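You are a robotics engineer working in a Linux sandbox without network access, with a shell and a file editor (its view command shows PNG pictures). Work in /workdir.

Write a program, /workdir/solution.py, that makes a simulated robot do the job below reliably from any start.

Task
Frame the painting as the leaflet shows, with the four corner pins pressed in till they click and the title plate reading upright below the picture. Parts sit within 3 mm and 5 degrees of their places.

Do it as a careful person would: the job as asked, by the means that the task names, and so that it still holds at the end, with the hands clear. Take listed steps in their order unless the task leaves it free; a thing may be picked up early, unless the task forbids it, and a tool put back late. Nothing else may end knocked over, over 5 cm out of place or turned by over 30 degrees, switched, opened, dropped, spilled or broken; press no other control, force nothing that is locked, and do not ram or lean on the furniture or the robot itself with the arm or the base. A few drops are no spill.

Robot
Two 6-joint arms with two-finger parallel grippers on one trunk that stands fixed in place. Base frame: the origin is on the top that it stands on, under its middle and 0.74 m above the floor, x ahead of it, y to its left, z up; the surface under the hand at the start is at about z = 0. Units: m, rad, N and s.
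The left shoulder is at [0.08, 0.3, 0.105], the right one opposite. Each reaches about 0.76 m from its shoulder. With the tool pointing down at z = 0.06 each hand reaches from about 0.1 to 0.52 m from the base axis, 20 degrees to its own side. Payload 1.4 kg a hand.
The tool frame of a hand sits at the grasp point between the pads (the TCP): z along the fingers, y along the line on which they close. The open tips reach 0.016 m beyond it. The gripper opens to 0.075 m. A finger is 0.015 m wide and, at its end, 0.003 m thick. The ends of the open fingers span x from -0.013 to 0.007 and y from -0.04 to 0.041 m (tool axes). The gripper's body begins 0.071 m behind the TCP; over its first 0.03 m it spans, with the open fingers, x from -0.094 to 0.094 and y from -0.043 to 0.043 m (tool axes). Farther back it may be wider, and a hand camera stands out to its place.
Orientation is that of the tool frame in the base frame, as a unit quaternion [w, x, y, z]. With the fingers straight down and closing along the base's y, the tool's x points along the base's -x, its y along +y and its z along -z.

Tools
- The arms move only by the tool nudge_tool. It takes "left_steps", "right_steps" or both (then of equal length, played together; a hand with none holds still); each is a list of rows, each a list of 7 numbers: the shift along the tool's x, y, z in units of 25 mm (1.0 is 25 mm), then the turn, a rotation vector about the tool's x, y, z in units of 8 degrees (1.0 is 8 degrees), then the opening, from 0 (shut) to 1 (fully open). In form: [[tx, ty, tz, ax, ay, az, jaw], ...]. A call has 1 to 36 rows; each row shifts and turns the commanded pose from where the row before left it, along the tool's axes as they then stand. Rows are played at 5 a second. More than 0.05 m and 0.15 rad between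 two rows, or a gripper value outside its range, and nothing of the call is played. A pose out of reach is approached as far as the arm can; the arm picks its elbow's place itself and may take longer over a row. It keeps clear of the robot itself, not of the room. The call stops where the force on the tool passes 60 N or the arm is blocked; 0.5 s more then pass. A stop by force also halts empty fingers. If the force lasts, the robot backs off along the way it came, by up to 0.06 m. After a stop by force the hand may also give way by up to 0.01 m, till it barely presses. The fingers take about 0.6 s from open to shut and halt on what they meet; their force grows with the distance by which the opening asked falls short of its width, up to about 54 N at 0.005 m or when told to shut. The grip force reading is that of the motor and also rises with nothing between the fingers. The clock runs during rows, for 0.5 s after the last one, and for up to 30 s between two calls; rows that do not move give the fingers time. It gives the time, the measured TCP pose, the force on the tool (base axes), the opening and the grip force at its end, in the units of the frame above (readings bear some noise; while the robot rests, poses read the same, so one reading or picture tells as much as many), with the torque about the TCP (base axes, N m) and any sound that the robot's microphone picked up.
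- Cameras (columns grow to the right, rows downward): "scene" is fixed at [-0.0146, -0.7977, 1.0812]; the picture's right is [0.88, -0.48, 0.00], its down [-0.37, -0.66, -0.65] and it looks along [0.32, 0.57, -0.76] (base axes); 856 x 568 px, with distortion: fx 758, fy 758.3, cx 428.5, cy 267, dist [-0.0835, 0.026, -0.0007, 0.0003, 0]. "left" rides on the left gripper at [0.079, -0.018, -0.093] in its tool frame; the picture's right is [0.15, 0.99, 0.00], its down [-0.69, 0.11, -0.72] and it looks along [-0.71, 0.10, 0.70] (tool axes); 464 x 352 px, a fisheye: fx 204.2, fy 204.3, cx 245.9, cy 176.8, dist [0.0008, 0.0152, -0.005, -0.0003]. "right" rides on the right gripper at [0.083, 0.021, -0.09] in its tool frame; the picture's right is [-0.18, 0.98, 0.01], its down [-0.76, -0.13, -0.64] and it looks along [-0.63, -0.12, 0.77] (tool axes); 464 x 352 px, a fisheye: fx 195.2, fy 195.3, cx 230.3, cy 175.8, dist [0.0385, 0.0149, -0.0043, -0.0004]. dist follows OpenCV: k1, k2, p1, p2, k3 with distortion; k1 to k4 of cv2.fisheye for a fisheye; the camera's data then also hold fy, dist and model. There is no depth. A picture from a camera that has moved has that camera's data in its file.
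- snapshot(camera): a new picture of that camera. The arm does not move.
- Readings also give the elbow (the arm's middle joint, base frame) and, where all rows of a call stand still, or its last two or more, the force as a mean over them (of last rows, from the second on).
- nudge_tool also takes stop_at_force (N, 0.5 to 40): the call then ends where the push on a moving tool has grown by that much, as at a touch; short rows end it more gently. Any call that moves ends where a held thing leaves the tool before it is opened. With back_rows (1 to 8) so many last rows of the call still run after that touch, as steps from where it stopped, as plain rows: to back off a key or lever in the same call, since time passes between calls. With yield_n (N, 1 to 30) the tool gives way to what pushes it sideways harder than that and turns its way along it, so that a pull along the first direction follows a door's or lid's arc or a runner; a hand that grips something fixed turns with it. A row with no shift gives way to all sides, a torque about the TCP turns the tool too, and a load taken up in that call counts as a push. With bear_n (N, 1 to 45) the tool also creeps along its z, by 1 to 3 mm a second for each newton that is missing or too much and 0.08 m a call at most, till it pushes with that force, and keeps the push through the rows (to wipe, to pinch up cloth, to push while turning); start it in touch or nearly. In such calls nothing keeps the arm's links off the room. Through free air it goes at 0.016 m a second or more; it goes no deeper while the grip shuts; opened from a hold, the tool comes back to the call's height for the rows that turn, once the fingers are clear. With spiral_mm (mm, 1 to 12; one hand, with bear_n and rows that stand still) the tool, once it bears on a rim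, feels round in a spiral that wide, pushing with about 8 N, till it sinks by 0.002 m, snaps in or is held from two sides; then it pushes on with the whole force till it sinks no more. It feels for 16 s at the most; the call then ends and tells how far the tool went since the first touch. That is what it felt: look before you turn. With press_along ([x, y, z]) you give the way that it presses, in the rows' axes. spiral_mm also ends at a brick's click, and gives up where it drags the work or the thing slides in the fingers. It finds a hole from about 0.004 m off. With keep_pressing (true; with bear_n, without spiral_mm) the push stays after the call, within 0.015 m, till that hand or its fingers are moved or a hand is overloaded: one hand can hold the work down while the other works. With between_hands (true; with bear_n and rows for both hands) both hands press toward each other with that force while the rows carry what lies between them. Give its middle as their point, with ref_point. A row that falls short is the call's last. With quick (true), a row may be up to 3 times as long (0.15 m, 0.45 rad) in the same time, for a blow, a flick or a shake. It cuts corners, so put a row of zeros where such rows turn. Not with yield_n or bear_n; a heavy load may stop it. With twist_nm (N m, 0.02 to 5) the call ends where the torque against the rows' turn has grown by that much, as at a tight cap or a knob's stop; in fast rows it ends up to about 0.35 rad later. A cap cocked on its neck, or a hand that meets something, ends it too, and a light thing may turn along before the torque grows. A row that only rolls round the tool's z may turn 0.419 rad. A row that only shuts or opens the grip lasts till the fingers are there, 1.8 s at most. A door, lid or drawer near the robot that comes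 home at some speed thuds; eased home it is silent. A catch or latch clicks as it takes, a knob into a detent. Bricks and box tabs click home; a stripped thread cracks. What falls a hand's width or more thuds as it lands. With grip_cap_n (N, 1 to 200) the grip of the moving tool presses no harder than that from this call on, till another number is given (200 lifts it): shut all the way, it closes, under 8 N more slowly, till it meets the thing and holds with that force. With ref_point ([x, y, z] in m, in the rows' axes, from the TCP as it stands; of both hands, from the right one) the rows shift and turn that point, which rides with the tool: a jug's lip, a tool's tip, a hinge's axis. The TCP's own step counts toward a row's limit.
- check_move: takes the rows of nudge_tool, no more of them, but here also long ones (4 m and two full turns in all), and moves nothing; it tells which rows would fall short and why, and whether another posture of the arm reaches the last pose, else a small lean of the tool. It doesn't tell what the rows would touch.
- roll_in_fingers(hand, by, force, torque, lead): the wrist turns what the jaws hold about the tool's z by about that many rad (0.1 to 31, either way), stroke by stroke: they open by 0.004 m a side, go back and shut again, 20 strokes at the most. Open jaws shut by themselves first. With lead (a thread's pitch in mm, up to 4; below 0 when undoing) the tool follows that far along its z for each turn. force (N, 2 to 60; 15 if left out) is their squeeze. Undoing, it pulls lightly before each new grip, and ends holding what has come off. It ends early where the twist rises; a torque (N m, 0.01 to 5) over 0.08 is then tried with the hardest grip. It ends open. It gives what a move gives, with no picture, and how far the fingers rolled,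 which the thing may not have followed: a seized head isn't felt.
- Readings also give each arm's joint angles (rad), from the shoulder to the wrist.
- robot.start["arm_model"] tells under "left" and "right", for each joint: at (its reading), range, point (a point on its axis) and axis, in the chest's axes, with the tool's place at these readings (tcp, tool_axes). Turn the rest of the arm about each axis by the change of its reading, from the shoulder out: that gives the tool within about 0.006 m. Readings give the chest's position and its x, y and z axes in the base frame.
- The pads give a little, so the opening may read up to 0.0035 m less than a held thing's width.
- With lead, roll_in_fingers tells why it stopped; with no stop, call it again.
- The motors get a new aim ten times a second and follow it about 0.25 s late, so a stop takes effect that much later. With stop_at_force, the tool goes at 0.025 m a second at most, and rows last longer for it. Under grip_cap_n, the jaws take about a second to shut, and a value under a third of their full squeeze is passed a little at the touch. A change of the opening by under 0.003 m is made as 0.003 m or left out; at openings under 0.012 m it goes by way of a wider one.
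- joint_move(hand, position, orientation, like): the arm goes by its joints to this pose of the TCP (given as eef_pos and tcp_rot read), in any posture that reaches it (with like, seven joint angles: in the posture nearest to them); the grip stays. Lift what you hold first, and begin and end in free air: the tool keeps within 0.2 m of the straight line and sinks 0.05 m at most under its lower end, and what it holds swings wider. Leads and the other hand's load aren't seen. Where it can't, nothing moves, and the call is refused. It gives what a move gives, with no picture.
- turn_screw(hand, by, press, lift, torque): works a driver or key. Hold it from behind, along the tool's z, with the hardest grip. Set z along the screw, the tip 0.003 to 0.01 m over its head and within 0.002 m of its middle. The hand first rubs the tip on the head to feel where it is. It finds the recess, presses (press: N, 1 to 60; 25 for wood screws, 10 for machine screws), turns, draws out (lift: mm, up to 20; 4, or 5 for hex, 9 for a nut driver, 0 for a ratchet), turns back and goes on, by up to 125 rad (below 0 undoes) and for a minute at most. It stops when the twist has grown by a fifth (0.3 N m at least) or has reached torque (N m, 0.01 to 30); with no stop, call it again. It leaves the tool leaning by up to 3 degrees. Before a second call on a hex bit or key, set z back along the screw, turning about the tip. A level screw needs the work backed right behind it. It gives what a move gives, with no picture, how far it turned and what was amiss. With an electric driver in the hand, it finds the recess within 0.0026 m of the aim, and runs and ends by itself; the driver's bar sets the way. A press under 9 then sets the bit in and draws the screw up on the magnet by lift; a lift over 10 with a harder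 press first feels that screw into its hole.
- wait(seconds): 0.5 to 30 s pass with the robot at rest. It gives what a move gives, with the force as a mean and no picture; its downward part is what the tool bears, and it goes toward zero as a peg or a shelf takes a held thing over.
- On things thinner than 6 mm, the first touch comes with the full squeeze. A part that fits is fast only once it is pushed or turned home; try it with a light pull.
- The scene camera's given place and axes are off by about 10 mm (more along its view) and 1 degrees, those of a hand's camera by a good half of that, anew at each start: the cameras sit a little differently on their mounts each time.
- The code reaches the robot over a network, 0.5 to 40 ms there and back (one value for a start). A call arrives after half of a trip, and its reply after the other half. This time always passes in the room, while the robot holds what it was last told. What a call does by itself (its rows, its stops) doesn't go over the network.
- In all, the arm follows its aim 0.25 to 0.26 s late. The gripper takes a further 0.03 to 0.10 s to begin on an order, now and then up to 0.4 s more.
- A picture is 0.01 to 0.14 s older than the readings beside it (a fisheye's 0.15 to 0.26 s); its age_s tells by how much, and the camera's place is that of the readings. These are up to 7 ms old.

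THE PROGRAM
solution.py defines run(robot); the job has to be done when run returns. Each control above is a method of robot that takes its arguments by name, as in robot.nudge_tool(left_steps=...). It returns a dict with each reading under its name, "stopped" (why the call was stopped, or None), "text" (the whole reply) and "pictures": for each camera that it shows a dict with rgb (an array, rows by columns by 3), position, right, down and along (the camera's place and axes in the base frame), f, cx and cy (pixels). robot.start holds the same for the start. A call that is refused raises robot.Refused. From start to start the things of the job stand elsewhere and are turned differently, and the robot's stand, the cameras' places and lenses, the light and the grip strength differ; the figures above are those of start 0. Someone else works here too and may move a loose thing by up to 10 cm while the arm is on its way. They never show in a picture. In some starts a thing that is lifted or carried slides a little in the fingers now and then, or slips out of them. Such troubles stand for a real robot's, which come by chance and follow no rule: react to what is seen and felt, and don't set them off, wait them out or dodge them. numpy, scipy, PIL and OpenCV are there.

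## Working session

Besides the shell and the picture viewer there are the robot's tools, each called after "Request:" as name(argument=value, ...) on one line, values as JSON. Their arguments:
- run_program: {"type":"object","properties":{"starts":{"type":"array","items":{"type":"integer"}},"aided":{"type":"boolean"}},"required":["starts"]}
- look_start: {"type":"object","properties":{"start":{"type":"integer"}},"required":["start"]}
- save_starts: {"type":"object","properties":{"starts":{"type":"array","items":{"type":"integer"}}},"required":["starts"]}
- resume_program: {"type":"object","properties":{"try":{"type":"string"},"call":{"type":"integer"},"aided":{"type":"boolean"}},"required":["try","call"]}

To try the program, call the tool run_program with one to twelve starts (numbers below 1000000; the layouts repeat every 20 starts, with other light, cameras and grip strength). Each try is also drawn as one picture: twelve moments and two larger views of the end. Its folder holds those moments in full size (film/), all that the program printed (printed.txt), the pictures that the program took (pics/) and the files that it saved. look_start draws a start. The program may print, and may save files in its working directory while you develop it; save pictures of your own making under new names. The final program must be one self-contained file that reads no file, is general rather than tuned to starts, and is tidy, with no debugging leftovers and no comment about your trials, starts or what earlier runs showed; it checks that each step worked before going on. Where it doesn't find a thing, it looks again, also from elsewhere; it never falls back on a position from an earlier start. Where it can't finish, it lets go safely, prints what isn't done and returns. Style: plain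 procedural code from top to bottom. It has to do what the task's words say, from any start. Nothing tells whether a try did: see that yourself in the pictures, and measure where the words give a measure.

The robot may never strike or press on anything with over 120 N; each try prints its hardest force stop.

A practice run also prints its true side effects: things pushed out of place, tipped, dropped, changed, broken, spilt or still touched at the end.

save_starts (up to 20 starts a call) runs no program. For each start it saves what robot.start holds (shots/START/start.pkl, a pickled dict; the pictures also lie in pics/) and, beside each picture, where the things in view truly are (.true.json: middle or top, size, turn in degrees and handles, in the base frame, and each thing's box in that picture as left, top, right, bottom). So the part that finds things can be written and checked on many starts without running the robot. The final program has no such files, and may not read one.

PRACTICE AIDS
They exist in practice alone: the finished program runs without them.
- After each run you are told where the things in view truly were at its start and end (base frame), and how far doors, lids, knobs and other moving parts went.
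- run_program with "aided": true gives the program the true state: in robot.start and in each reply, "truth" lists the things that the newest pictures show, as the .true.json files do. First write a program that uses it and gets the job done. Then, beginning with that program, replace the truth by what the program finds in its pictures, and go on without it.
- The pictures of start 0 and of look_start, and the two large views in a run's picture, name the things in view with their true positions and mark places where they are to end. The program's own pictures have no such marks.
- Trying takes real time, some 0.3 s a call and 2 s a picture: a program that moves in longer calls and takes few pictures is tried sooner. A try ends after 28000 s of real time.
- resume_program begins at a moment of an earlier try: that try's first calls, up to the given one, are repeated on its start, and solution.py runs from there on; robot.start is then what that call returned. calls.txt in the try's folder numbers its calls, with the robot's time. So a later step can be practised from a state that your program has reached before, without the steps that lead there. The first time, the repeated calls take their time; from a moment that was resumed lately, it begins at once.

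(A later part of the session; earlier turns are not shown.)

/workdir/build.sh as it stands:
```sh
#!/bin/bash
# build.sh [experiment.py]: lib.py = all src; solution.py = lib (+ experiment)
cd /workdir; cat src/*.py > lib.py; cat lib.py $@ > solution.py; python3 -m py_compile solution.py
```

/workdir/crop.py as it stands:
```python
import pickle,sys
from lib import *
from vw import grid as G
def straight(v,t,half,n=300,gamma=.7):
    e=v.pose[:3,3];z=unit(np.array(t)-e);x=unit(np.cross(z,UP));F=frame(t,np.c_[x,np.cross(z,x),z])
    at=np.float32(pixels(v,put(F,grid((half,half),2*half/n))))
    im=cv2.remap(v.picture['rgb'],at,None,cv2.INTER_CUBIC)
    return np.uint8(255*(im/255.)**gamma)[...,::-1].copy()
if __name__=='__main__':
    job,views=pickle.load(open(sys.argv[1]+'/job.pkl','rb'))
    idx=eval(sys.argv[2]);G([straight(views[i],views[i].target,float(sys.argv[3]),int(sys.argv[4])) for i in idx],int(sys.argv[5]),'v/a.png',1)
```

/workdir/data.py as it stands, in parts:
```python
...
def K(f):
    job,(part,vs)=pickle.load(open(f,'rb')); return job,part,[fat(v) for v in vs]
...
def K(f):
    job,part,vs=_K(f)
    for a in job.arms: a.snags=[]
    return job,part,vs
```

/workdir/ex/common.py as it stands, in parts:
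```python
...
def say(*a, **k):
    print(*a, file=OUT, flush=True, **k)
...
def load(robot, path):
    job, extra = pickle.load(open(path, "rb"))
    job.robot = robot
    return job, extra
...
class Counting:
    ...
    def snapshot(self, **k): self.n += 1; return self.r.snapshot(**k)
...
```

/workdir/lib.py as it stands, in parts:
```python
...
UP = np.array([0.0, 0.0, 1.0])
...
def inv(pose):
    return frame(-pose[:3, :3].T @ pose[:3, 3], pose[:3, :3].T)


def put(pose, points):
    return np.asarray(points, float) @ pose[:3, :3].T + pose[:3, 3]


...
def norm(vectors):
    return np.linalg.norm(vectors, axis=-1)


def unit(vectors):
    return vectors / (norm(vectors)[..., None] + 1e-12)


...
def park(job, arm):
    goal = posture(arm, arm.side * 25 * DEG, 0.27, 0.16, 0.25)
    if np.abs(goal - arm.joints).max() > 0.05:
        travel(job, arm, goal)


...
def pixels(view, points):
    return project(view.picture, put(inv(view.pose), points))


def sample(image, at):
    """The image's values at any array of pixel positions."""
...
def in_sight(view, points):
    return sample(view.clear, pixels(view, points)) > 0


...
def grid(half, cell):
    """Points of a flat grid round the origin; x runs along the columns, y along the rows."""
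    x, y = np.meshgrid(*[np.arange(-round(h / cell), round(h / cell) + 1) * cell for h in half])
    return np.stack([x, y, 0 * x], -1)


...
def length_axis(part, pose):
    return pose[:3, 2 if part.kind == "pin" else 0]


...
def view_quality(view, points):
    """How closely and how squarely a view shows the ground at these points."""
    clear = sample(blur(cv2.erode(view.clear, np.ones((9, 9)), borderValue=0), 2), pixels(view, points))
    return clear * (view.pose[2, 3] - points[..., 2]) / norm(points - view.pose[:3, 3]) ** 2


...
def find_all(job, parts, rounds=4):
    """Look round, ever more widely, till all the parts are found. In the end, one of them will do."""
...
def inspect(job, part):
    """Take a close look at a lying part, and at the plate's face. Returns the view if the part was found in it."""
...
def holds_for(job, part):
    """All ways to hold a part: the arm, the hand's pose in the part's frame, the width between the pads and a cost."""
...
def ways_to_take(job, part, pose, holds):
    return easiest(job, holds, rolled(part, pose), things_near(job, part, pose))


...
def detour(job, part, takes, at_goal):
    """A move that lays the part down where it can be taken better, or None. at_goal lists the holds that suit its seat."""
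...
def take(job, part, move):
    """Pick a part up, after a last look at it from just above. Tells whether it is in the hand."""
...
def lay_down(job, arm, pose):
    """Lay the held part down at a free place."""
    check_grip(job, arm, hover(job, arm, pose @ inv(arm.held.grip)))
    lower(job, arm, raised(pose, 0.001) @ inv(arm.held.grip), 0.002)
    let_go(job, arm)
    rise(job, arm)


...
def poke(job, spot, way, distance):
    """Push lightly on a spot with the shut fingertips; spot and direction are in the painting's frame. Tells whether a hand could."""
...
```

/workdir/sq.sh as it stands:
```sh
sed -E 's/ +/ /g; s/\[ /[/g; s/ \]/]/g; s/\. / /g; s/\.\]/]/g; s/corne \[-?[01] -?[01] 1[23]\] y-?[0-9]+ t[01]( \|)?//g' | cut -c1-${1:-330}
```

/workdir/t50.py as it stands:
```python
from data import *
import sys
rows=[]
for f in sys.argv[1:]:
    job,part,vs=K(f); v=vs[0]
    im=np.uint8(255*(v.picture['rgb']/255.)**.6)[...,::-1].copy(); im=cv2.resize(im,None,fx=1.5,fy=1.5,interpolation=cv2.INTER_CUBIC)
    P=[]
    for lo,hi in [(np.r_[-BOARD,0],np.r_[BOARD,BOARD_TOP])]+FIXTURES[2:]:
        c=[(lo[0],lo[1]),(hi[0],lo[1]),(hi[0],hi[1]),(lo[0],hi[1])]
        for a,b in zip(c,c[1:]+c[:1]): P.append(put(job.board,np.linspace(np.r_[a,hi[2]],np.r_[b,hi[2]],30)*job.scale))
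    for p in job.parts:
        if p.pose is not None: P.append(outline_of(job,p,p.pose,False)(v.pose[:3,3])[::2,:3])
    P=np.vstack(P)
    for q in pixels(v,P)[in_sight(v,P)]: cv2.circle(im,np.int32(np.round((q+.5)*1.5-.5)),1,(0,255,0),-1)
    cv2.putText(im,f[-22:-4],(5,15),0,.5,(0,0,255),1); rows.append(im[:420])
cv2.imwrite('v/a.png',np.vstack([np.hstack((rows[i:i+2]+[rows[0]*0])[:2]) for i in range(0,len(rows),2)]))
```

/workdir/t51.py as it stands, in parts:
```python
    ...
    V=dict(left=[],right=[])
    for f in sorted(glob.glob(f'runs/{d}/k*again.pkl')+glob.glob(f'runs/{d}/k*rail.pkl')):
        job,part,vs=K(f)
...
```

View /workdir/v/a.png

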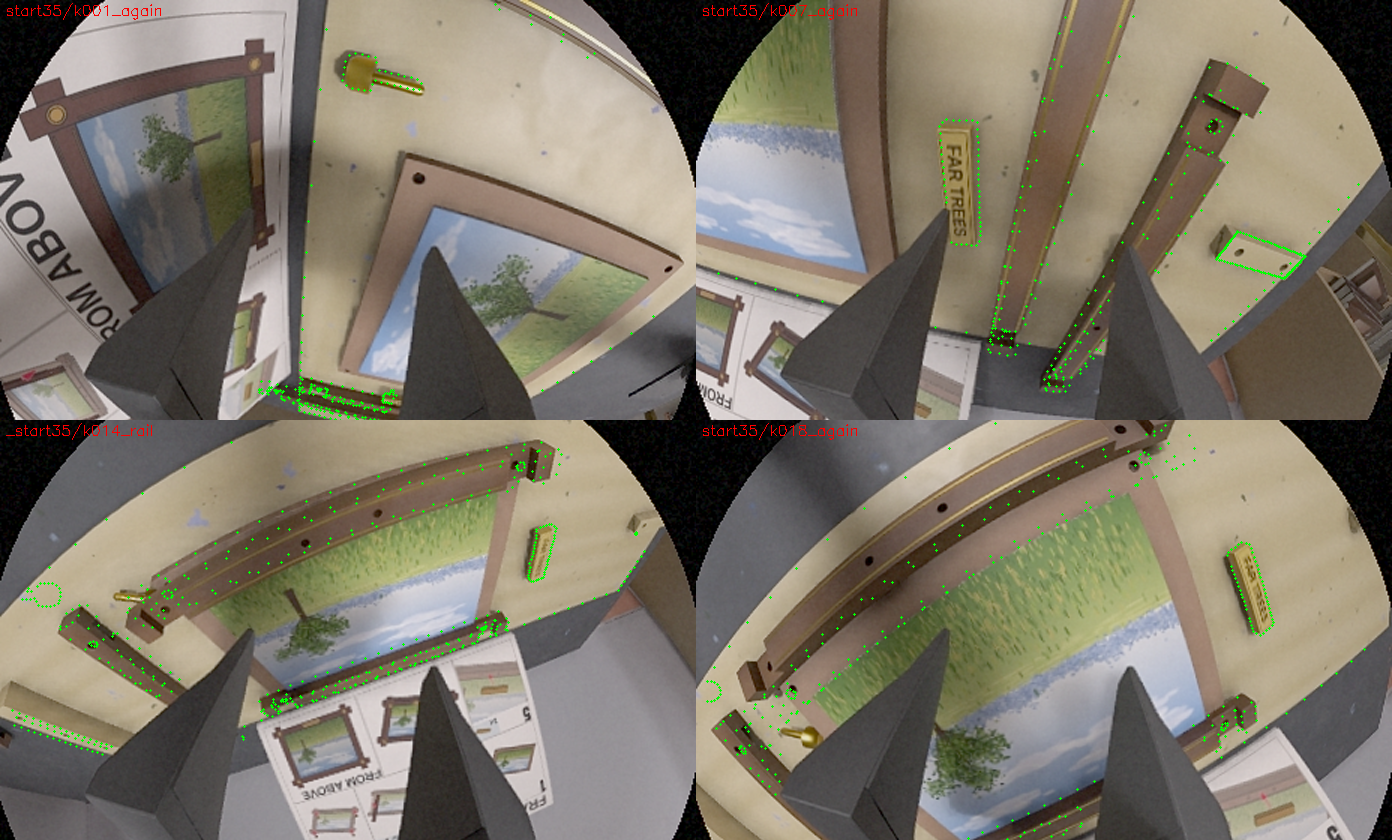

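```bash
cd /workdir && d=runs/051_start35; sed -n '76,190p' $d/out.txt | bash sq.sh 130 | grep -v "^ opening 0.02\|in hand" ; python3 t50.py $d/k031_again.pkl $d/k036_again.pkl $d/k046_again.pkl $d/k137_again.pkl
```

```text
 see long rail True [[-1.1, 0.2, -0.2], [-1.1, -0.7, -0.3]]
 T paint [-2 -2 -4] drill [2 1 9] y0 t0 | long [-2 -1 9] y0 t0
 see long rail True [[2.1, 0.4, -0.3], [2.1, 0.4, -0.2]]
 T paint [-0 -0 -4] drill [2 1 9] y0 t0 | long [-2 -1 9] y0 t0
 poke left [0 0 -1] [-1 -0 0] [-0.4 0.5 1] [2.61 -3.42 0.47]
 see long rail True [[0.2, 0.2, -0.2], [0.2, 0.5, -0.1]]
 T paint [1 -1 -3] drill [-0 0 9] y0 t0 | long [-2 -1 9] y0 t0
clear corner pin 3.153099120530934
take corner pin left score 0.91 [-1.77 0.94 0.16] [0 0.05 0.02] cost 3.2 [-0.02 0.3 -0.95]
 opening 0.0 0.0156 [-2.63 -4.94 4.22] [0.53 -0.62 -0.22]
clear corner pin 2.6687390769132904
take corner pin left score 0.88 [-0.52 -1.1 -0.08] [0.17 -0.03 -1.06] cost 2.7 [-0.13 -0.09 -0.99]
 opening 0.0 0.0156 [-3.63 2.21 2.85] [-0.52 -0.9 0.35]
clear corner pin 2.2936207230540746
take corner pin left score 0.7 [3.54 -0.85 0.56] [0 0.06 0.24] cost 2.3 [-0 -0 -1]
 opening 0.0 0.0156 [-0.66 3.84 2.37] [-0.88 -0.33 0.01]
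clear corner pin 3.224306631921201
take corner pin left score 0.9 [-0.49 0.4 0.02] [-0 0.14 -0.84] cost 3.2 [-0.12 0.23 -0.97]
 opening 0.0 0.0156 [-3.54 -4.97 4.38] [0.62 -0.84 0.07]
clear corner pin None
TROUBLE the corner pin lies where no hand can get at it
=== MARK build_frame call 566 t 1406.5 real 1136 cpu 310
clear corner pin None
TROUBLE the corner pin lies where no hand can get at it
=== MARK build_frame call 568 t 1417.4 real 1147 cpu 316
clear corner pin 4.446291045009249
take corner pin left score 0.88 [2.22 -0.85 0.53] [-0.78 -0.64 2.42] cost 4.4 [-0.39 0.07 -0.92]
 opening 0.0 0.0156 [-0.38 -0.22 0.99] [-0.04 -0.25 -0.24]
clear corner pin 5.843197329342632
take corner pin left score 0.84 [1.54 -1.23 0.29] [-0.01 -0 -1.19] cost 5.8 [-0 -0 -1]
 opening 0.0 0.034 [-0.47 -1.19 1.58] [0.43 -0.08 0.12]
clear corner pin 2.018361600225272
 not at its place corner pin 0.28
take corner pin left score 0.69 [7.99 -6.55 5.39] [0 -0.24 0.28] cost 2.0 [0 0 -1]
clear corner pin 2.0242504007966824
 not at its place corner pin 0.39
take corner pin left score 0.66 [6.85 -4.86 1.44] [0 0.12 -0.8] cost 2.0 [0 0 -1]
 opening 0.0 0.0156 [-0.19 -0.57 1.17] [0.14 -0.1 -0.02]
clear corner pin 2.0912361561506363
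 not at its place corner pin 0.44
take corner pin left score 0.66 [5.54 -3.76 -0.25] [-0 0 -0] cost 2.1 [-0 -0 -1]
 opening 0.0 0.0156 [-1.06 0.6 0.34] [-0 -0.06 -0.08]
clear corner pin 2.205210710860989
 not at its place corner pin 0.48
take corner pin left score 0.68 [5.1 0.83 6.28] [-0.03 0.07 55.93] cost 2.2 [-0 0 -1]
clear corner pin 3.6163910248520788
take corner pin left score 0.78 [2.23 -3.3 -0.46] [-0 -0.35 1.14] cost 3.6 [-0.18 0.18 -0.97]
 opening 0.0 0.0156 [-0.22 -1.56 -1.27] [0.78 -0.33 -0.64]
clear corner pin 2.865082868193779
take corner pin left score 0.82 [2.16 -1.08 0.55] [-0.59 0 3.76] cost 2.9 [-0.11 -0.1 -0.99]
 opening 0.0 0.0156 [-0.51 -0.38 -0.47] [0.17 0.15 -0.05]
clear corner pin 2.905269633786078
take corner pin left score 0.81 [2.56 -3.29 0.58] [-0.5 0.03 3.02] cost 2.9 [-0.12 -0.11 -0.99]
 opening 0.0 0.0156 [-0.17 0 0.04] [0.34 -0.01 -0.21]
clear corner pin 3.022585172194121
take corner pin left score 0.81 [1.48 -1.2 0.3] [-0.03 0.01 0.21] cost 3.0 [-0.12 -0.11 -0.99]
 opening 0.0 0.0156 [-0.33 0.96 -0.1] [0 -0.18 -0.09]
clear corner pin 2.749711004554904
take corner pin left score 0.84 [2.46 -0.91 0.53] [-0.42 -0.05 2.64] cost 2.7 [-0.12 -0.1 -0.99]
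 opening 0.0 0.0156 [-0.28 -0.26 0.24] [0.37 -0.22 -0.19]
clear corner pin 3.7072396825711795
 not at its place corner pin 0.46
 see long rail True [[-0.9, -0.5, -0.5], [-0.9, -0.0, -0.2]]
 T paint [-1 -1 -3] drill [-0 -7 9] y0 t0 | long [-1 0 9] y0 t0
 see long rail True [[0.7, -6.6, -0.2], [0.7, -6.8, -0.2]]
 T paint [0 -4 -4] drill [-0 -7 9] y0 t0 | long [-1 0 9] y0 t0
 draw long rail left 0.0087 [0 15.3 -0.3]
 see long rail True [[-0.4, 0.5, -0.1], [-0.4, 0.4, -0.2]]
 T paint [-0 0 -3] drill [0 1 9] y0 t0 | long [-1 0 9] y0 t0
clear corner pin 2.280715482150616
take corner pin left score 0.87 [1.27 -0.3 0.27] [-0 -0.02 -0.5] cost 2.3 [0 0 -1]
 opening 0.0 0.0156 [-0.65 2.7 1.93] [-0.92 0.04 0.29]
clear corner pin 2.5606578667874493
take corner pin left score 0.91 [0.89 -0.28 0.15] [0.1 -0.03 0.62] cost 2.6 [0.11 0.11 -0.99]
 opening 0.0 0.0156 [-2.05 3.27 5.67] [-1.02 -0.53 -0.04]
clear corner pin 2.3635524615064085
take corner pin left score 0.91 [1.76 -0.19 0.33] [-0 -0.11 0.35] cost 2.4 [0 0 -1]
 opening 0.0148 0.0156 [-0.4 -0.07 0.95] [-0.02 -0.03 -0.44]
plan short rail [0.22 0.002 -0.009] (2.6, True)
take short rail left score 0.82 [-1.49 -0.19 0.04] [-0.06 -0.01 0.03] cost 2.6 [0 0 -1]
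 lowered [6.2 -11.7 18.5] 0.66 swept [-4.5 -10.6 17.6] 0.7 down [-6.3 -12.2 11.1] -1.17 back [3.3 -12.2 11.4] -0.73 see short rail
 T paint [-1 -1 -4] drill [-0 -0 9] y0 t0 | long [4 -0 9] y0 t0 | short [1 -15 18] y-1 t0
 poke left [-0.24 0.24 -0.94] [-0.66 0.66 0.34] [-0.7 -0.4 -0.8] [-1.95 1.9 0.42]
 see short rail True [[0.1, 0.1, -0.4], [3.8, 0.0, 0.4]]
 T paint [0 -1 -4] drill [-0 -0 9] y0 t0 | long [3 -0 9] y0 t0 | short [2 0 9] y-1 t0
plan short rail [0.431 -0.164 -0.013] (3.1, True)
take short rail left score 0.74 [-2.05 -1.9 -4.5] [-0.54 1.15 0.38] cost 3.1 [0.11 -0.07 -0.99]
 lowered [-5.9 -11.9 18.6] 1.21 swept [6.5 -11.6 16.7] -1.18 down [8 -9.7 11.9] -1.7 back [-2.1 -12.1 13.1] -1.69 see short rail T
 T paint [-1 -4 -4] drill [-0 -0 9] y0 t0 | long [-1 0 9] y0 t0 | short [-0 -1 9] y0 t0 | short [-0 -13 18] y0 t0
 poke left [0.09 0.15 -0.98] [0.49 0.85 0.17] [0.3 -0.1 -0.8] [-2.91 -2.62 -0.43]
 see short rail True [[-0.4, -0.2, -0.6], [-0.5, -0.2, -0.7]]
 T paint [-0 -0 -5] drill [0 -0 9] y0 t0 | long [-1 0 9] y0 t0 | short [-0 0 9] y0 t0 | short [-1 -0 9] y0 t0
=== MARK build_frame call 887 t 2197.8 real 1782 cpu 523
 not at its place corner pin 0.17
plan corner pin [0.238 0.146 -0.001] (3.8, True)
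take corner pin left score 0.87 [-3.22 -1.23 -1.07] [0.33 0.07 0.33] cost 3.8 [0.7 0 -0.71]
 opening 0.0152 0.0156 [0.47 0.66 0.48] [-0.32 0.78 0.15]
 view left True [] [-2 -1 16] view right False [] [25 7 8] view right True [[-0.3, -0.1, 0.6]] [16 -7 16] view right True [[-0.0, 
 dip 5 [0.4 -0.1 2.7] 0.3 1 ->[-0.3 0.1 1.2] 2[0.5 -0.1 -1.6] 2[0.8 1.9 -1.7] 3[0.7 2.3 -2] 4[-0.1 2.2 -2.4] 4[0.4 2.9 -2.3] 5 T p
 view left True [] [-2 -1 15] view right True [] [20 14 6] view right True [[-0.2, -0.9, 0.6]] [17 9 14] sight 0.71 [-0.77 -1.09 3
 dip 11 [-0.6 0.6 2] 0.3 -1 ->[-0.3 -0.3 1.3] 0[0.6 -0.3 -1.6] 2[0.7 0.3 -1.8] 4 T paint [0 -3 -4] corne [5 3 35] y5 t17
 view left True [] [-2 -1 15] view right True [[-1.1, -0.6, 1.1]] [16 -8 11] view right True [[0.7, 2.3, -0.2]] [24 -6 8] view rig
 view left True [] [-1 1 15] view right True [[0.6, 3.0, -1.0]] [23 -1 10] view right True [[-1.3, 3.9, -0.2]] [22 16 9] sight 0.9
 dip 5 [-0.3 0.5 2.3] 0.0 1 ->[0.3 0.5 0.7] 2[1.1 1.9 -0.1] 6 T paint [0 -3 -4] corne [2 2 35] y4 t2
 view left True [] [-0 2 15] view right True [[-0.9, -1.1, 1.3]] [22 -9 13] view right True [[0.3, 1.0, -0.3]] [19 -10 14] sight 0
 dip 5 [0.1 -0.2 1.9] 1.0 0 ->[-0.1 -0.2 0.4] 2[-0.2 0.5 -1.9] 1[-0.4 0 -4.4] 1[-1.4 0.1 -6.7] 2[-0.9 0.4 -8.3] 4[-0.5 1.3 -10.1] 
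 T paint [0 -3 -4] corne [-1 0 26] y5 t2
 press left 0.87 [-0.69 0.04 10.71] [-0.13 -2.55 -0] [0 0 -1] 0.0152[0 0 -1] 6[0 0 -5] 6[0 0 -7] 12[1 -1 -11] 13 ! 1028 {'heard': 
[0 0 -14] 13 T paint [-1 -1 -4] 
```

View /workdir/v/a.png

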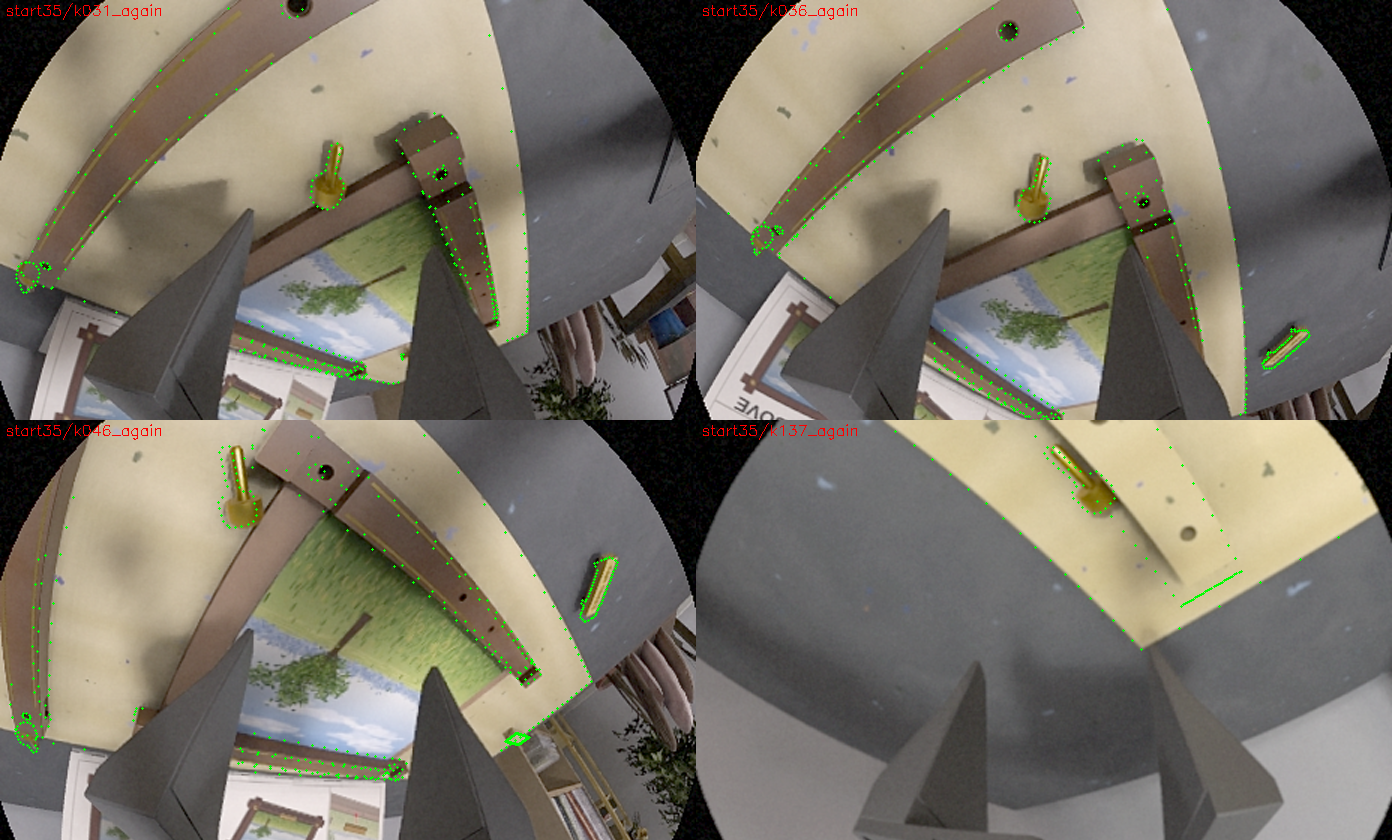

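```bash
cd /workdir && d=runs/051_start35; cat t46.py; python3 t46.py $d/k0{54,55,56,57,58,59,61,63,65,66,67,69,71,73,75}_again.pkl
```

```text
from data import *
import sys
rows=[]
for f in sys.argv[1:]:
    job,part,vs=K(f)
    for v in vs[:2]:
        im=show(job,part,v,part.pose,K=2,size=(330,300)); cv2.putText(im,f[-22:-4],(5,15),0,.5,(0,0,255),1); rows.append(im)
cv2.imwrite('v/a.png',np.vstack([np.hstack((rows[i:i+4]+[rows[0]*0]*4)[:4]) for i in range(0,len(rows),4)]))
```

View /workdir/v/a.png

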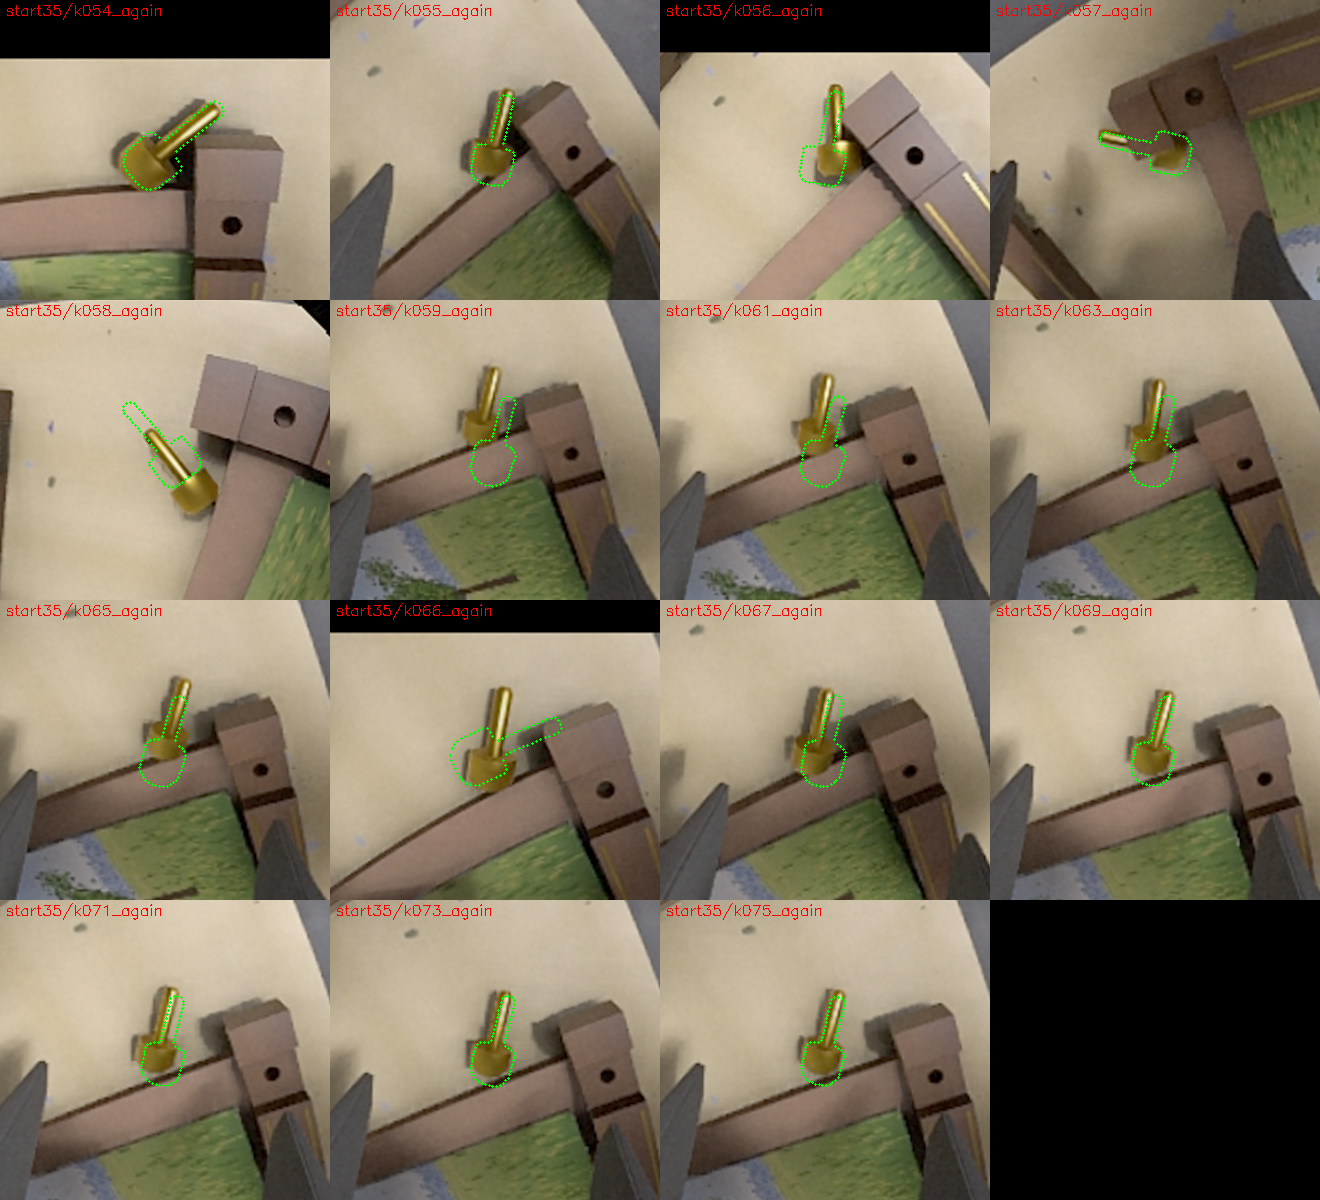

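```bash
cd /workdir && cat >> ex/common.py <<'E'
_renew = renew
def renew(job):
    for a in job.arms: a.tips_seen = getattr(a, "tips_seen", None)
    return _renew(job)
E
cat > ex/roll.py <<'E'
CALL = 65
def main(robot):
    job, _ = load(robot, "/workdir/runs/051_start35/m65.pkl"); renew(job)
    pins = [p for p in job.parts if p.kind == "pin" and p.pose is not None]
    part = min(pins, key=lambda p: norm(p.pose[:3, 3] - job.painting[:3, 3]))
    def track(tag):
        park(job, job.arms[0]); park(job, job.arms[1]); out = []
        for w in (0.5, 10, 30, 30):
            t = robot.r.wait(seconds=w)["time_s"]
            T = [x for x in robot.snapshot(camera="scene")["truth"] if "pin" in x["name"]]
            x = min(T, key=lambda x: norm(x["centre"] - part.pose[:3, 3])); out.append((t, x["centre"], x["yaw"]))
        say("TRACK", tag, part.pose[:3, 3], out)
    for k in range(3):
        for _ in range(3):
            find_all(job, [part])
            if inspect(job, part):
                holds = holds_for(job, part)
                move = detour(job, part, ways_to_take(job, part, part.pose, holds), [(0.0, hold, None) for hold in holds[::5]])
                if take(job, part, move):
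                    lay_down(job, move.hold.arm, move.goal); track("laid"); break
    inspect(job, part)
    way = unit(np.cross(UP, part.pose[:3, 2])); way *= np.sign(way @ (job.painting[:3, 3] - part.pose[:3, 3]))
    spot = put(part.pose, part.middle) - 0.003 * UP - 0.008 * way
    poke(job, put(inv(job.painting), spot), way @ job.painting[:3, :3], 0.015); track("poked")
E
./build.sh ex/common.py ex/roll.py
```

```text
(no output)
```

Request:
resume_program(try="051_start35", call=65, aided=true)

```text
start 35: the program ran to its end; ended at 618 s after 104 calls; force stops 0; side effects: none; picture: runs/052_start35/film.png
truly, at the start (base frame, m): drilled frame rail middle [0.502, 0.576, 0.008], turned -5.0 degrees; long frame rail middle [0.429, 0.517, 0.008], turned 176.0 degrees; short frame rail middle [0.398, 0.076, 0.008], turned 171.0 degrees; short frame rail middle [0.219, -0.121, 0.007], turned 142.0 degrees; title plate middle [0.432, 0.476, 0.008], turned 3.0 degrees; corner pin middle [0.524, 0.116, 0.008], turned 173.0 degrees; corner pin middle [0.557, 0.047, 0.008], turned 5.0 degrees; corner pin middle [0.429, -0.117, 0.008], turned -152.0 degrees; corner pin middle [0.24, 0.098, 0.008], turned -139.0 degrees; mounted painting middle [0.412, 0.297, 0.006], turned -94.0 degrees; framing board middle [0.412, 0.297, 0.012], turned -94.0 degrees
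truly, at the end (base frame, m): drilled frame rail middle [0.502, 0.576, 0.008], turned -5.0 degrees; long frame rail middle [0.429, 0.517, 0.008], turned 176.0 degrees; short frame rail middle [0.398, 0.077, 0.008], turned 171.0 degrees; short frame rail middle [0.219, -0.121, 0.007], turned 142.0 degrees; title plate middle [0.432, 0.476, 0.008], turned 3.0 degrees; corner pin middle [0.188, -0.166, 0.004], turned 106.0 degrees; corner pin middle [0.539, 0.051, 0.008], turned 95.0 degrees; corner pin middle [0.458, -0.097, 0.008], turned 118.0 degrees; corner pin middle [0.296, 0.152, 0.008], turned 131.0 degrees; mounted painting middle [0.412, 0.297, 0.006], turned -94.0 degrees; framing board middle [0.412, 0.297, 0.012], turned -94.0 degrees; framing leaflet middle [0.675, 0.276, 0.124], turned -94.0 degrees
```

```bash
cd /workdir && cat runs/052*/out.txt | bash sq.sh
```

```text
take corner pin left score 0.89 [0.17 -2.02 0.04] [0.17 0.01 0.54] cost 2.6 [0.31 -0.04 -0.95]
 opening 0.0152 0.0156 [-0 -0.38 -0.66] [-0.13 0.06 -0.18]
 in hand 0.83 [-0.54 0.04 -0.07] [0.01 -0.09 0.07] 0.0152
TRACK laid [0.202 -0.0402 0.0091] [(190.2, [0.202, -0.032, 0.004], -9.0), (200.8, [0.202, -0.032, 0.004], -9.0), (231.4, [0.202, -0.032, 0.004], -9.0), (261.9, [0.202, -0.032, 0.004], -9.0)]
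take corner pin right score 0.92 [-1.04 1.12 -0.04] [0 0.01 0.87] cost 2.2 [0 0 -1]
 opening 0.0152 0.0156 [0 0.34 0.54] [0.07 -0.22 0.34]
 in hand 0.87 [1.86 0.4 0.73] [0.01 1.06 -0.27] 0.0152
TRACK laid [0.3668 -0.1884 0.0093] [(319.4, [0.36, -0.183, 0.004], -168.0), (330.0, [0.36, -0.183, 0.004], -168.0), (360.6, [0.36, -0.183, 0.004], -168.0), (391.1, [0.36, -0.183, 0.004], -168.0)]
take corner pin right score 0.92 [0.83 1.95 0.19] [0 -0 2.4] cost 2.2 [-0 0 -1]
 opening 0.0152 0.0156 [-0.48 0.33 1.81] [-0.18 -0.33 -0.3]
 in hand 0.85 [-0.2 0.54 0.29] [0.01 0.62 -0.36] 0.0152
TRACK laid [0.1877 -0.1801 0.0099] [(445.9, [0.192, -0.178, 0.004], 111.0), (456.4, [0.192, -0.178, 0.004], 111.0), (487.0, [0.192, -0.178, 0.004], 111.0), (517.6, [0.192, -0.178, 0.004], 111.0)]
 poke right [0 0 -1] [-0.9 -0.44 0] [0.6 -1 0.8] [-0.95 -1.93 -1.55]
TRACK poked [0.187 -0.1809 0.0068] [(546.2, [0.188, -0.166, 0.004], 106.0), (556.7, [0.188, -0.166, 0.004], 106.0), (587.3, [0.188, -0.166, 0.004], 106.0), (617.9, [0.188, -0.166, 0.004], 106.0)]
```

```bash
cd /workdir && cat > t58.py <<'E'
from data import *
import sys
ims=[]
for d in sys.argv[1:]:
    C=[]
    for f in sorted(glob.glob(f'runs/{d}/k*again.pkl')):
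        job,part,vs=K(f); v=vs[0]
        P=put(job.board,(grid((.02,.13),.01).reshape(-1,3)+(.377,0,.021))*job.scale)
        C.append((view_quality(v,P).mean()*in_sight(v,P).mean()**2,f))
    for _,f in sorted(C)[-2:]:
        job,part,vs=K(f); v=vs[0]
        g=(grid((.07,.18),.0005)[::-1]+(.377,0,.021)); im=np.uint8(255*(sample(v.rgb,pixels(v,put(job.board,g*job.scale))).clip(0,255)/255)**1.2)[...,::-1].copy()[:,50:-50].copy()
        for x in (-34,34):
            for y in range(-242,243,22): cv2.circle(im,(90+x,360+y),1,(0,0,255),-1)
        cv2.putText(im,f[-17:-10],(5,15),0,.5,(0,0,255),1); ims.append(im)
cv2.imwrite('v/a.png',np.hstack(ims))
E
python3 t58.py 051_start35 051_start23 051_start39 049_start25
```

```text
(no output)
```

View /workdir/v/a.png

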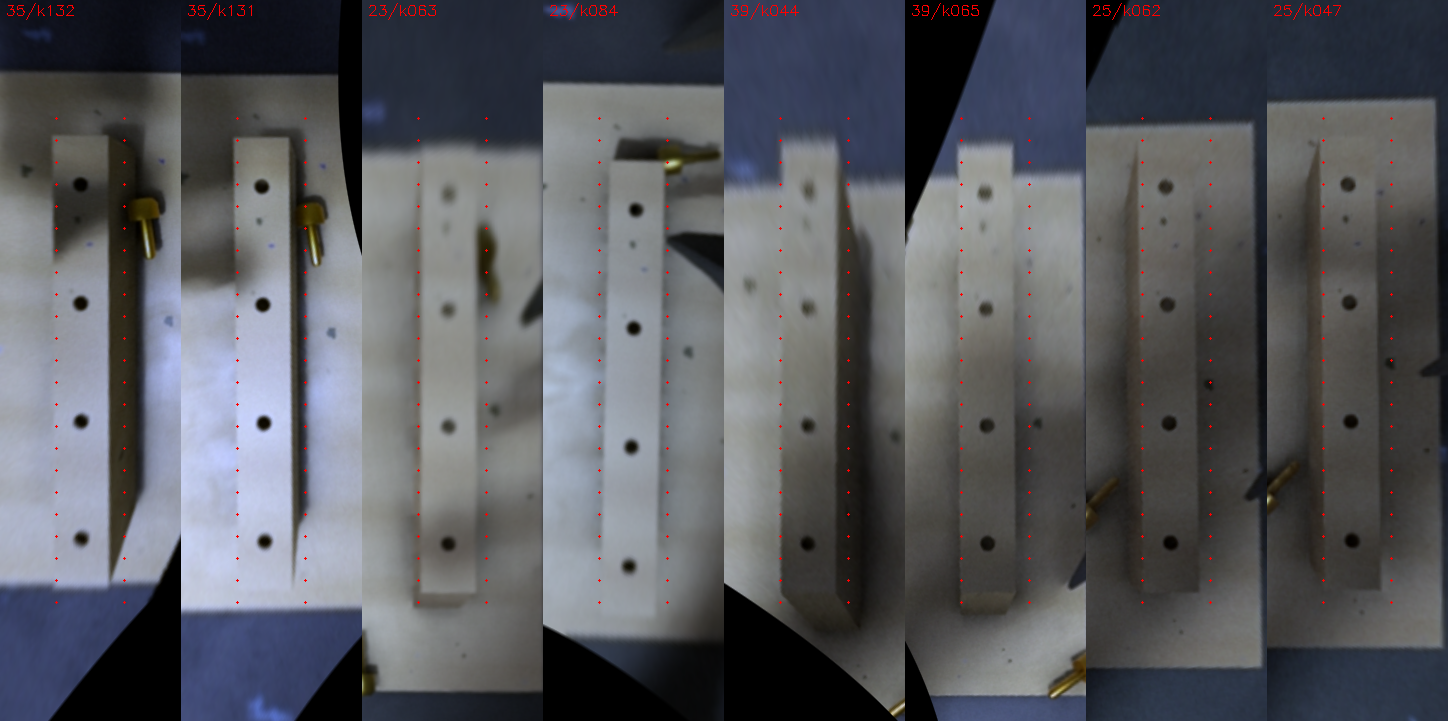

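```bash
cd /workdir && sed -n '1,32p' src/59_holes.py; awk '/plan short rail/{f=1} f' runs/051_start23/out.txt | head -60 | bash sq.sh 120 | grep -v "T paint\|lowered"
```

```text
# ---------------------------------------------------------------- holes as point marks

def darkness(view, pose, points, radius):
    """How much darker than all round it the picture is at each point of the pose's frame; zero where that is not in sight."""
    ring = np.vstack([np.zeros(3), rim(np.zeros(3), 1.8 * radius, count=8)[:, :3]])
    at = project(view.picture, np.float32(put(inv(view.pose) @ pose, points[:, None] + ring)))
    light = sample(blur(view.log[..., 0], 0.8), at)
    return np.tanh(np.maximum(light[:, 1:].min(1) - light[:, 0], 0) / 0.4) * sample(view.clear, at).all(1)


def find_hole(views, pose, radius, reach):
    """Find a hole within reach (x, y, z) of a pose. Returns its middle and how many views show it."""
    points = np.stack(np.meshgrid(*[np.arange(-r, r + 1e-6, 0.001) for r in reach]), -1).reshape(-1, 3)
    dark = np.array([darkness(view, pose, points, radius) for view in views])
    best = (dark.sum(0) - 3 * norm(points)).argmax()
    shown, pose = [view for view, seen in zip(views, dark[:, best]) if seen > 0.3], pose @ frame(points[best])
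    if shown:
        leeway = np.r_[np.clip(reach, 1e-5, 0.002), [1e-4] * 3]
        pose, _ = fit(shown, pose, lambda eye: rim(np.zeros(3), radius, count=24), leeway, (2, 1.5))
    return pose[:3, 3], len(shown)


def holes_of(job, part, pose):
    """The upper ends of a rail's two pin holes."""
    return put(pose, np.array([[k * part.span, 0, RAIL_HEIGHT / (1 + (part.kind == "long"))] for k in (-1, 1)]) * job.scale)


def shift_by_holes(job, part, views, pose):
    """The shift along its length that brings a rail's holes to where the views show them, or None."""
    places = grid((0.08, 0.002), 0.001)
plan short rail [0.204 -0.006 -0.008] (3.0, True)
take short rail right score 0.83 [-3.94 1.14 0.64] [0.08 -0.01 0.33] cost 3.0 [0.16 0.01 -0.99]
 opening 0.0214 0.0223 [0.61 -0.94 0.94] [0.16 -0.06 0.22]
 in hand 0.55 [0.72 -0.02 1.06] [-0.08 0.38 0.11] 0.0214
 poke right [0.09 0.15 -0.98] [0.49 0.85 0.17] [0.2 0.1 0.2] [-2.6 -2.66 -0.01]
 see short rail True [[1.5, 0.4, -1.4], [3.2, 0.3, 0.2]]
plan short rail [0.423 0.172 -0.012] None
 poke right [0.01 0.26 -0.97] [-1 0.04 0] [1.6 2.5 -0.8] [-7.5 0.16 -0.56]
 not at its place short rail 0.24
plan short rail [0.426 0.19 -0.013] None
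 poke right [0.33 0.07 -0.94] [0.92 0.2 0.34] [-0.4 1.7 0.1] [-8.69 -0.16 -0.43]
plan short rail [0.432 0.211 -0.012] None
 poke right [-0.06 0.67 -0.74] [-0.23 -0.73 -0.64] [2.1 3.6 1.6] [-6.28 2.33 0.14]
 not at its place short rail 0.19
plan short rail [0.436 0.235 -0.011] None
 poke right [0.03 0.64 -0.77] [-0.03 -0.77 -0.64] [1.3 1 -0.7] [7.38 -0.4 0.58]
 not at its place short rail 0.15
plan short rail [0.449 0.209 -0.013] None
 poke right [0.01 0.26 -0.97] [-1 0.04 0] [2.9 3.8 2.7] [-9.02 0.93 -1.1]
plan short rail [0.449 0.224 -0.012] None
 poke right [-0.26 0.61 -0.75] [-0.83 0.26 0.5] [-0.3 3.6 3.5] [-5.33 1.75 0.85]
plan short rail [0.456 0.229 -0.012] None
 poke right [-0.13 0.51 -0.85] [-0.98 0.04 0.17] [-1.4 -0.6 2.6] [8.11 -1.41 -0.29]
plan short rail [0.461 0.215 -0.012] None
 poke right [-0.26 0.61 -0.75] [-0.83 0.26 0.5] [2.1 4 1.5] [-5.15 2.58 0.65]
plan short rail [0.469 0.221 -0.012] None
 poke right [-0.13 0.51 -0.85] [-0.98 0.04 0.17] [1.6 -0.1 -2.6] [7.8 -2.41 1.07]
 not at its place short rail 0.23
plan short rail [0.475 0.2 -0.011] None
 poke right [-0.54 0.34 -0.77] [-0.65 0.41 0.64] [0.3 0.9 5.2] [-5.67 5.62 3.49]
TROUBLE the short rail could not be picked up
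=== MARK build_frame call 350 t 826.5 real 633 cpu 87
 see long rail True [[3.9, 0.4, 0.0], [3.9, 0.7, 0.1]]
 see long rail True [[1.9, 0.8, -0.2], [1.9, 0.8, 0.0]]
 see short rail True [[1.6, 0.3, -0.7], [3.0, 0.3, 0.6]]
plan short rail [0.481 0.2 -0.012] None
 poke right [-0.54 0.35 -0.77] [-0.64 0.41 0.64] [0.1 0 7.7] [-6.73 7.44 5.58]
plan short rail [0.478 0.203 -0.012] None
 poke right [-0.26 0.61 -0.75] [-0.82 0.26 0.5] [0.9 3.3 3.7] [-5.64 2.2 0.92]
plan short rail [0.485 0.206 -0.012] None
 poke right [0.4 0.34 -0.85] [0.83 -0.53 0.17] [-1.1 1 1.7] [3.56 -0.62 -0.67]
plan short rail [0.466 0.195 -0.012] None
 poke right [-0.26 0.61 -0.75] [-0.82 0.26 0.5] [2.5 2 3.3] [-4.65 5.27 0.76]
plan short rail [0.468 0.202 -0.011] None
 poke right [-0.27 0.51 -0.81] [-0.94 0.04 0.34] [4.7 -1.6 -2.7] [-6.49 2.84 0.22]
plan short rail [0.49 0.203 -0.013] None
 poke right [-0.13 0.51 -0.85] [-0.98 0.05 0.17] [2.7 -0.1 -1.3] [7.21 -3.18 0.07]
plan short rail [0.494 0.181 -0.013] None
 poke right [-0.24 0.35 -0.91] [-0.9 0.29 0.34] [-0.2 2.7 -3.5] [-7.51 4.76 1.42]
plan short rail [0.506 0.185 -0.015] None
 poke right [0.01 0.26 -0.97] [1 -0.05 0] [-1 2.2 1.6] [7.32 -3.03 1.07]
 not at its place short rail 0.14
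plan short rail [0.481 0.171 -0.012] None
 poke right [-0.14 0.4 -0.91] [-0.79 0.51 0.34] [0.3 1.6 -2.8] [-5.8 3.93 -0.02]
```

```bash
cd /workdir && d=runs/051_start23; cat > t59.py <<'E'
from data import *
import sys,time,lib
lib.say=lambda *a,**k:None
for f in sys.argv[1:]:
    job,part,vs=K(f); job.holds={}
    t=time.time(); holds=holds_for(job,part); takes=ways_to_take(job,part,part.pose,holds)
    print(f,part.name,part.pose[:3,3],length_axis(part,part.pose),job.painting[:3,3],len(holds),len(takes),[(round(c,1),h.arm.name,round(h.width,3)) for c,h,_ in takes[:3]],time.time()-t)
E
python3 t59.py $d/k01[89]_again.pkl $d/k02[0-1]_again.pkl;  python3 t50.py $d/k020_again.pkl $d/k024_again.pkl;  awk '/plan short rail/{f=1} f' runs/051_start23/out.txt | sed -n '61,85p' | bash sq.sh 120 | grep -v "T paint\|lowered\|poke"
```

```text
runs/051_start23/k019_again.pkl short rail [ 0.562 -0.382 -0.004] [0.096 0.995 0.008] [0.37  0.034 0.01 ] 4752 0 [] 0.9323961734771729
runs/051_start23/k020_again.pkl short rail [ 0.561 -0.38  -0.002] [0.098 0.995 0.   ] [0.37  0.034 0.01 ] 4752 0 [] 0.9431502819061279
runs/051_start23/k021_again.pkl short rail [ 0.579 -0.382 -0.003] [ 0.252  0.968 -0.02 ] [0.37  0.034 0.01 ] 4752 0 [] 0.9235184192657471
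plan short rail [0.489 0.179 -0.012] None
TROUBLE the short rail could not be picked up
=== MARK build_frame call 504 t 1198.2 real 859 cpu 113
 see long rail True [[4.3, 0.5, -0.0], [4.3, 0.8, -0.0]]
 see long rail True [[2.0, 0.6, -0.1], [2.0, 0.8, -0.0]]
 see short rail True [[1.6, 0.7, -0.8], [2.3, 0.7, -0.8]]
plan short rail [0.498 0.185 -0.012] None
plan short rail [0.494 0.178 -0.012] (8.5, True)
take short rail right score 0.72 [1.61 0.01 -1.53] [0.43 0 0.41] cost 8.5 [0.42 0.57 -0.71]
 opening 0.0214 0.0223 [1.77 0.22 -1.19] [0.33 1.02 0.22]
 in hand 0.43 [-2.34 2.28 -1] [-0.62 0.24 -0.38] 0.0214
 see short rail True [[-0.8, 0.7, -0.5], [-1.1, 0.7, -0.1]]
=== MARK build_frame call 589 t 1395.2 real 1000 cpu 138
plan corner pin [0.443 -0.095 -0.005] (6.6, True)
take corner pin right score 0.84 [2.03 1.38 2.03] [-0.91 -0.48 1.23] cost 6.6 [-0.01 0.63 -0.78]
 opening 0.0141 0.0151 [-3.88 1.4 3.24] [-0.4 -0.51 -0.74]
```

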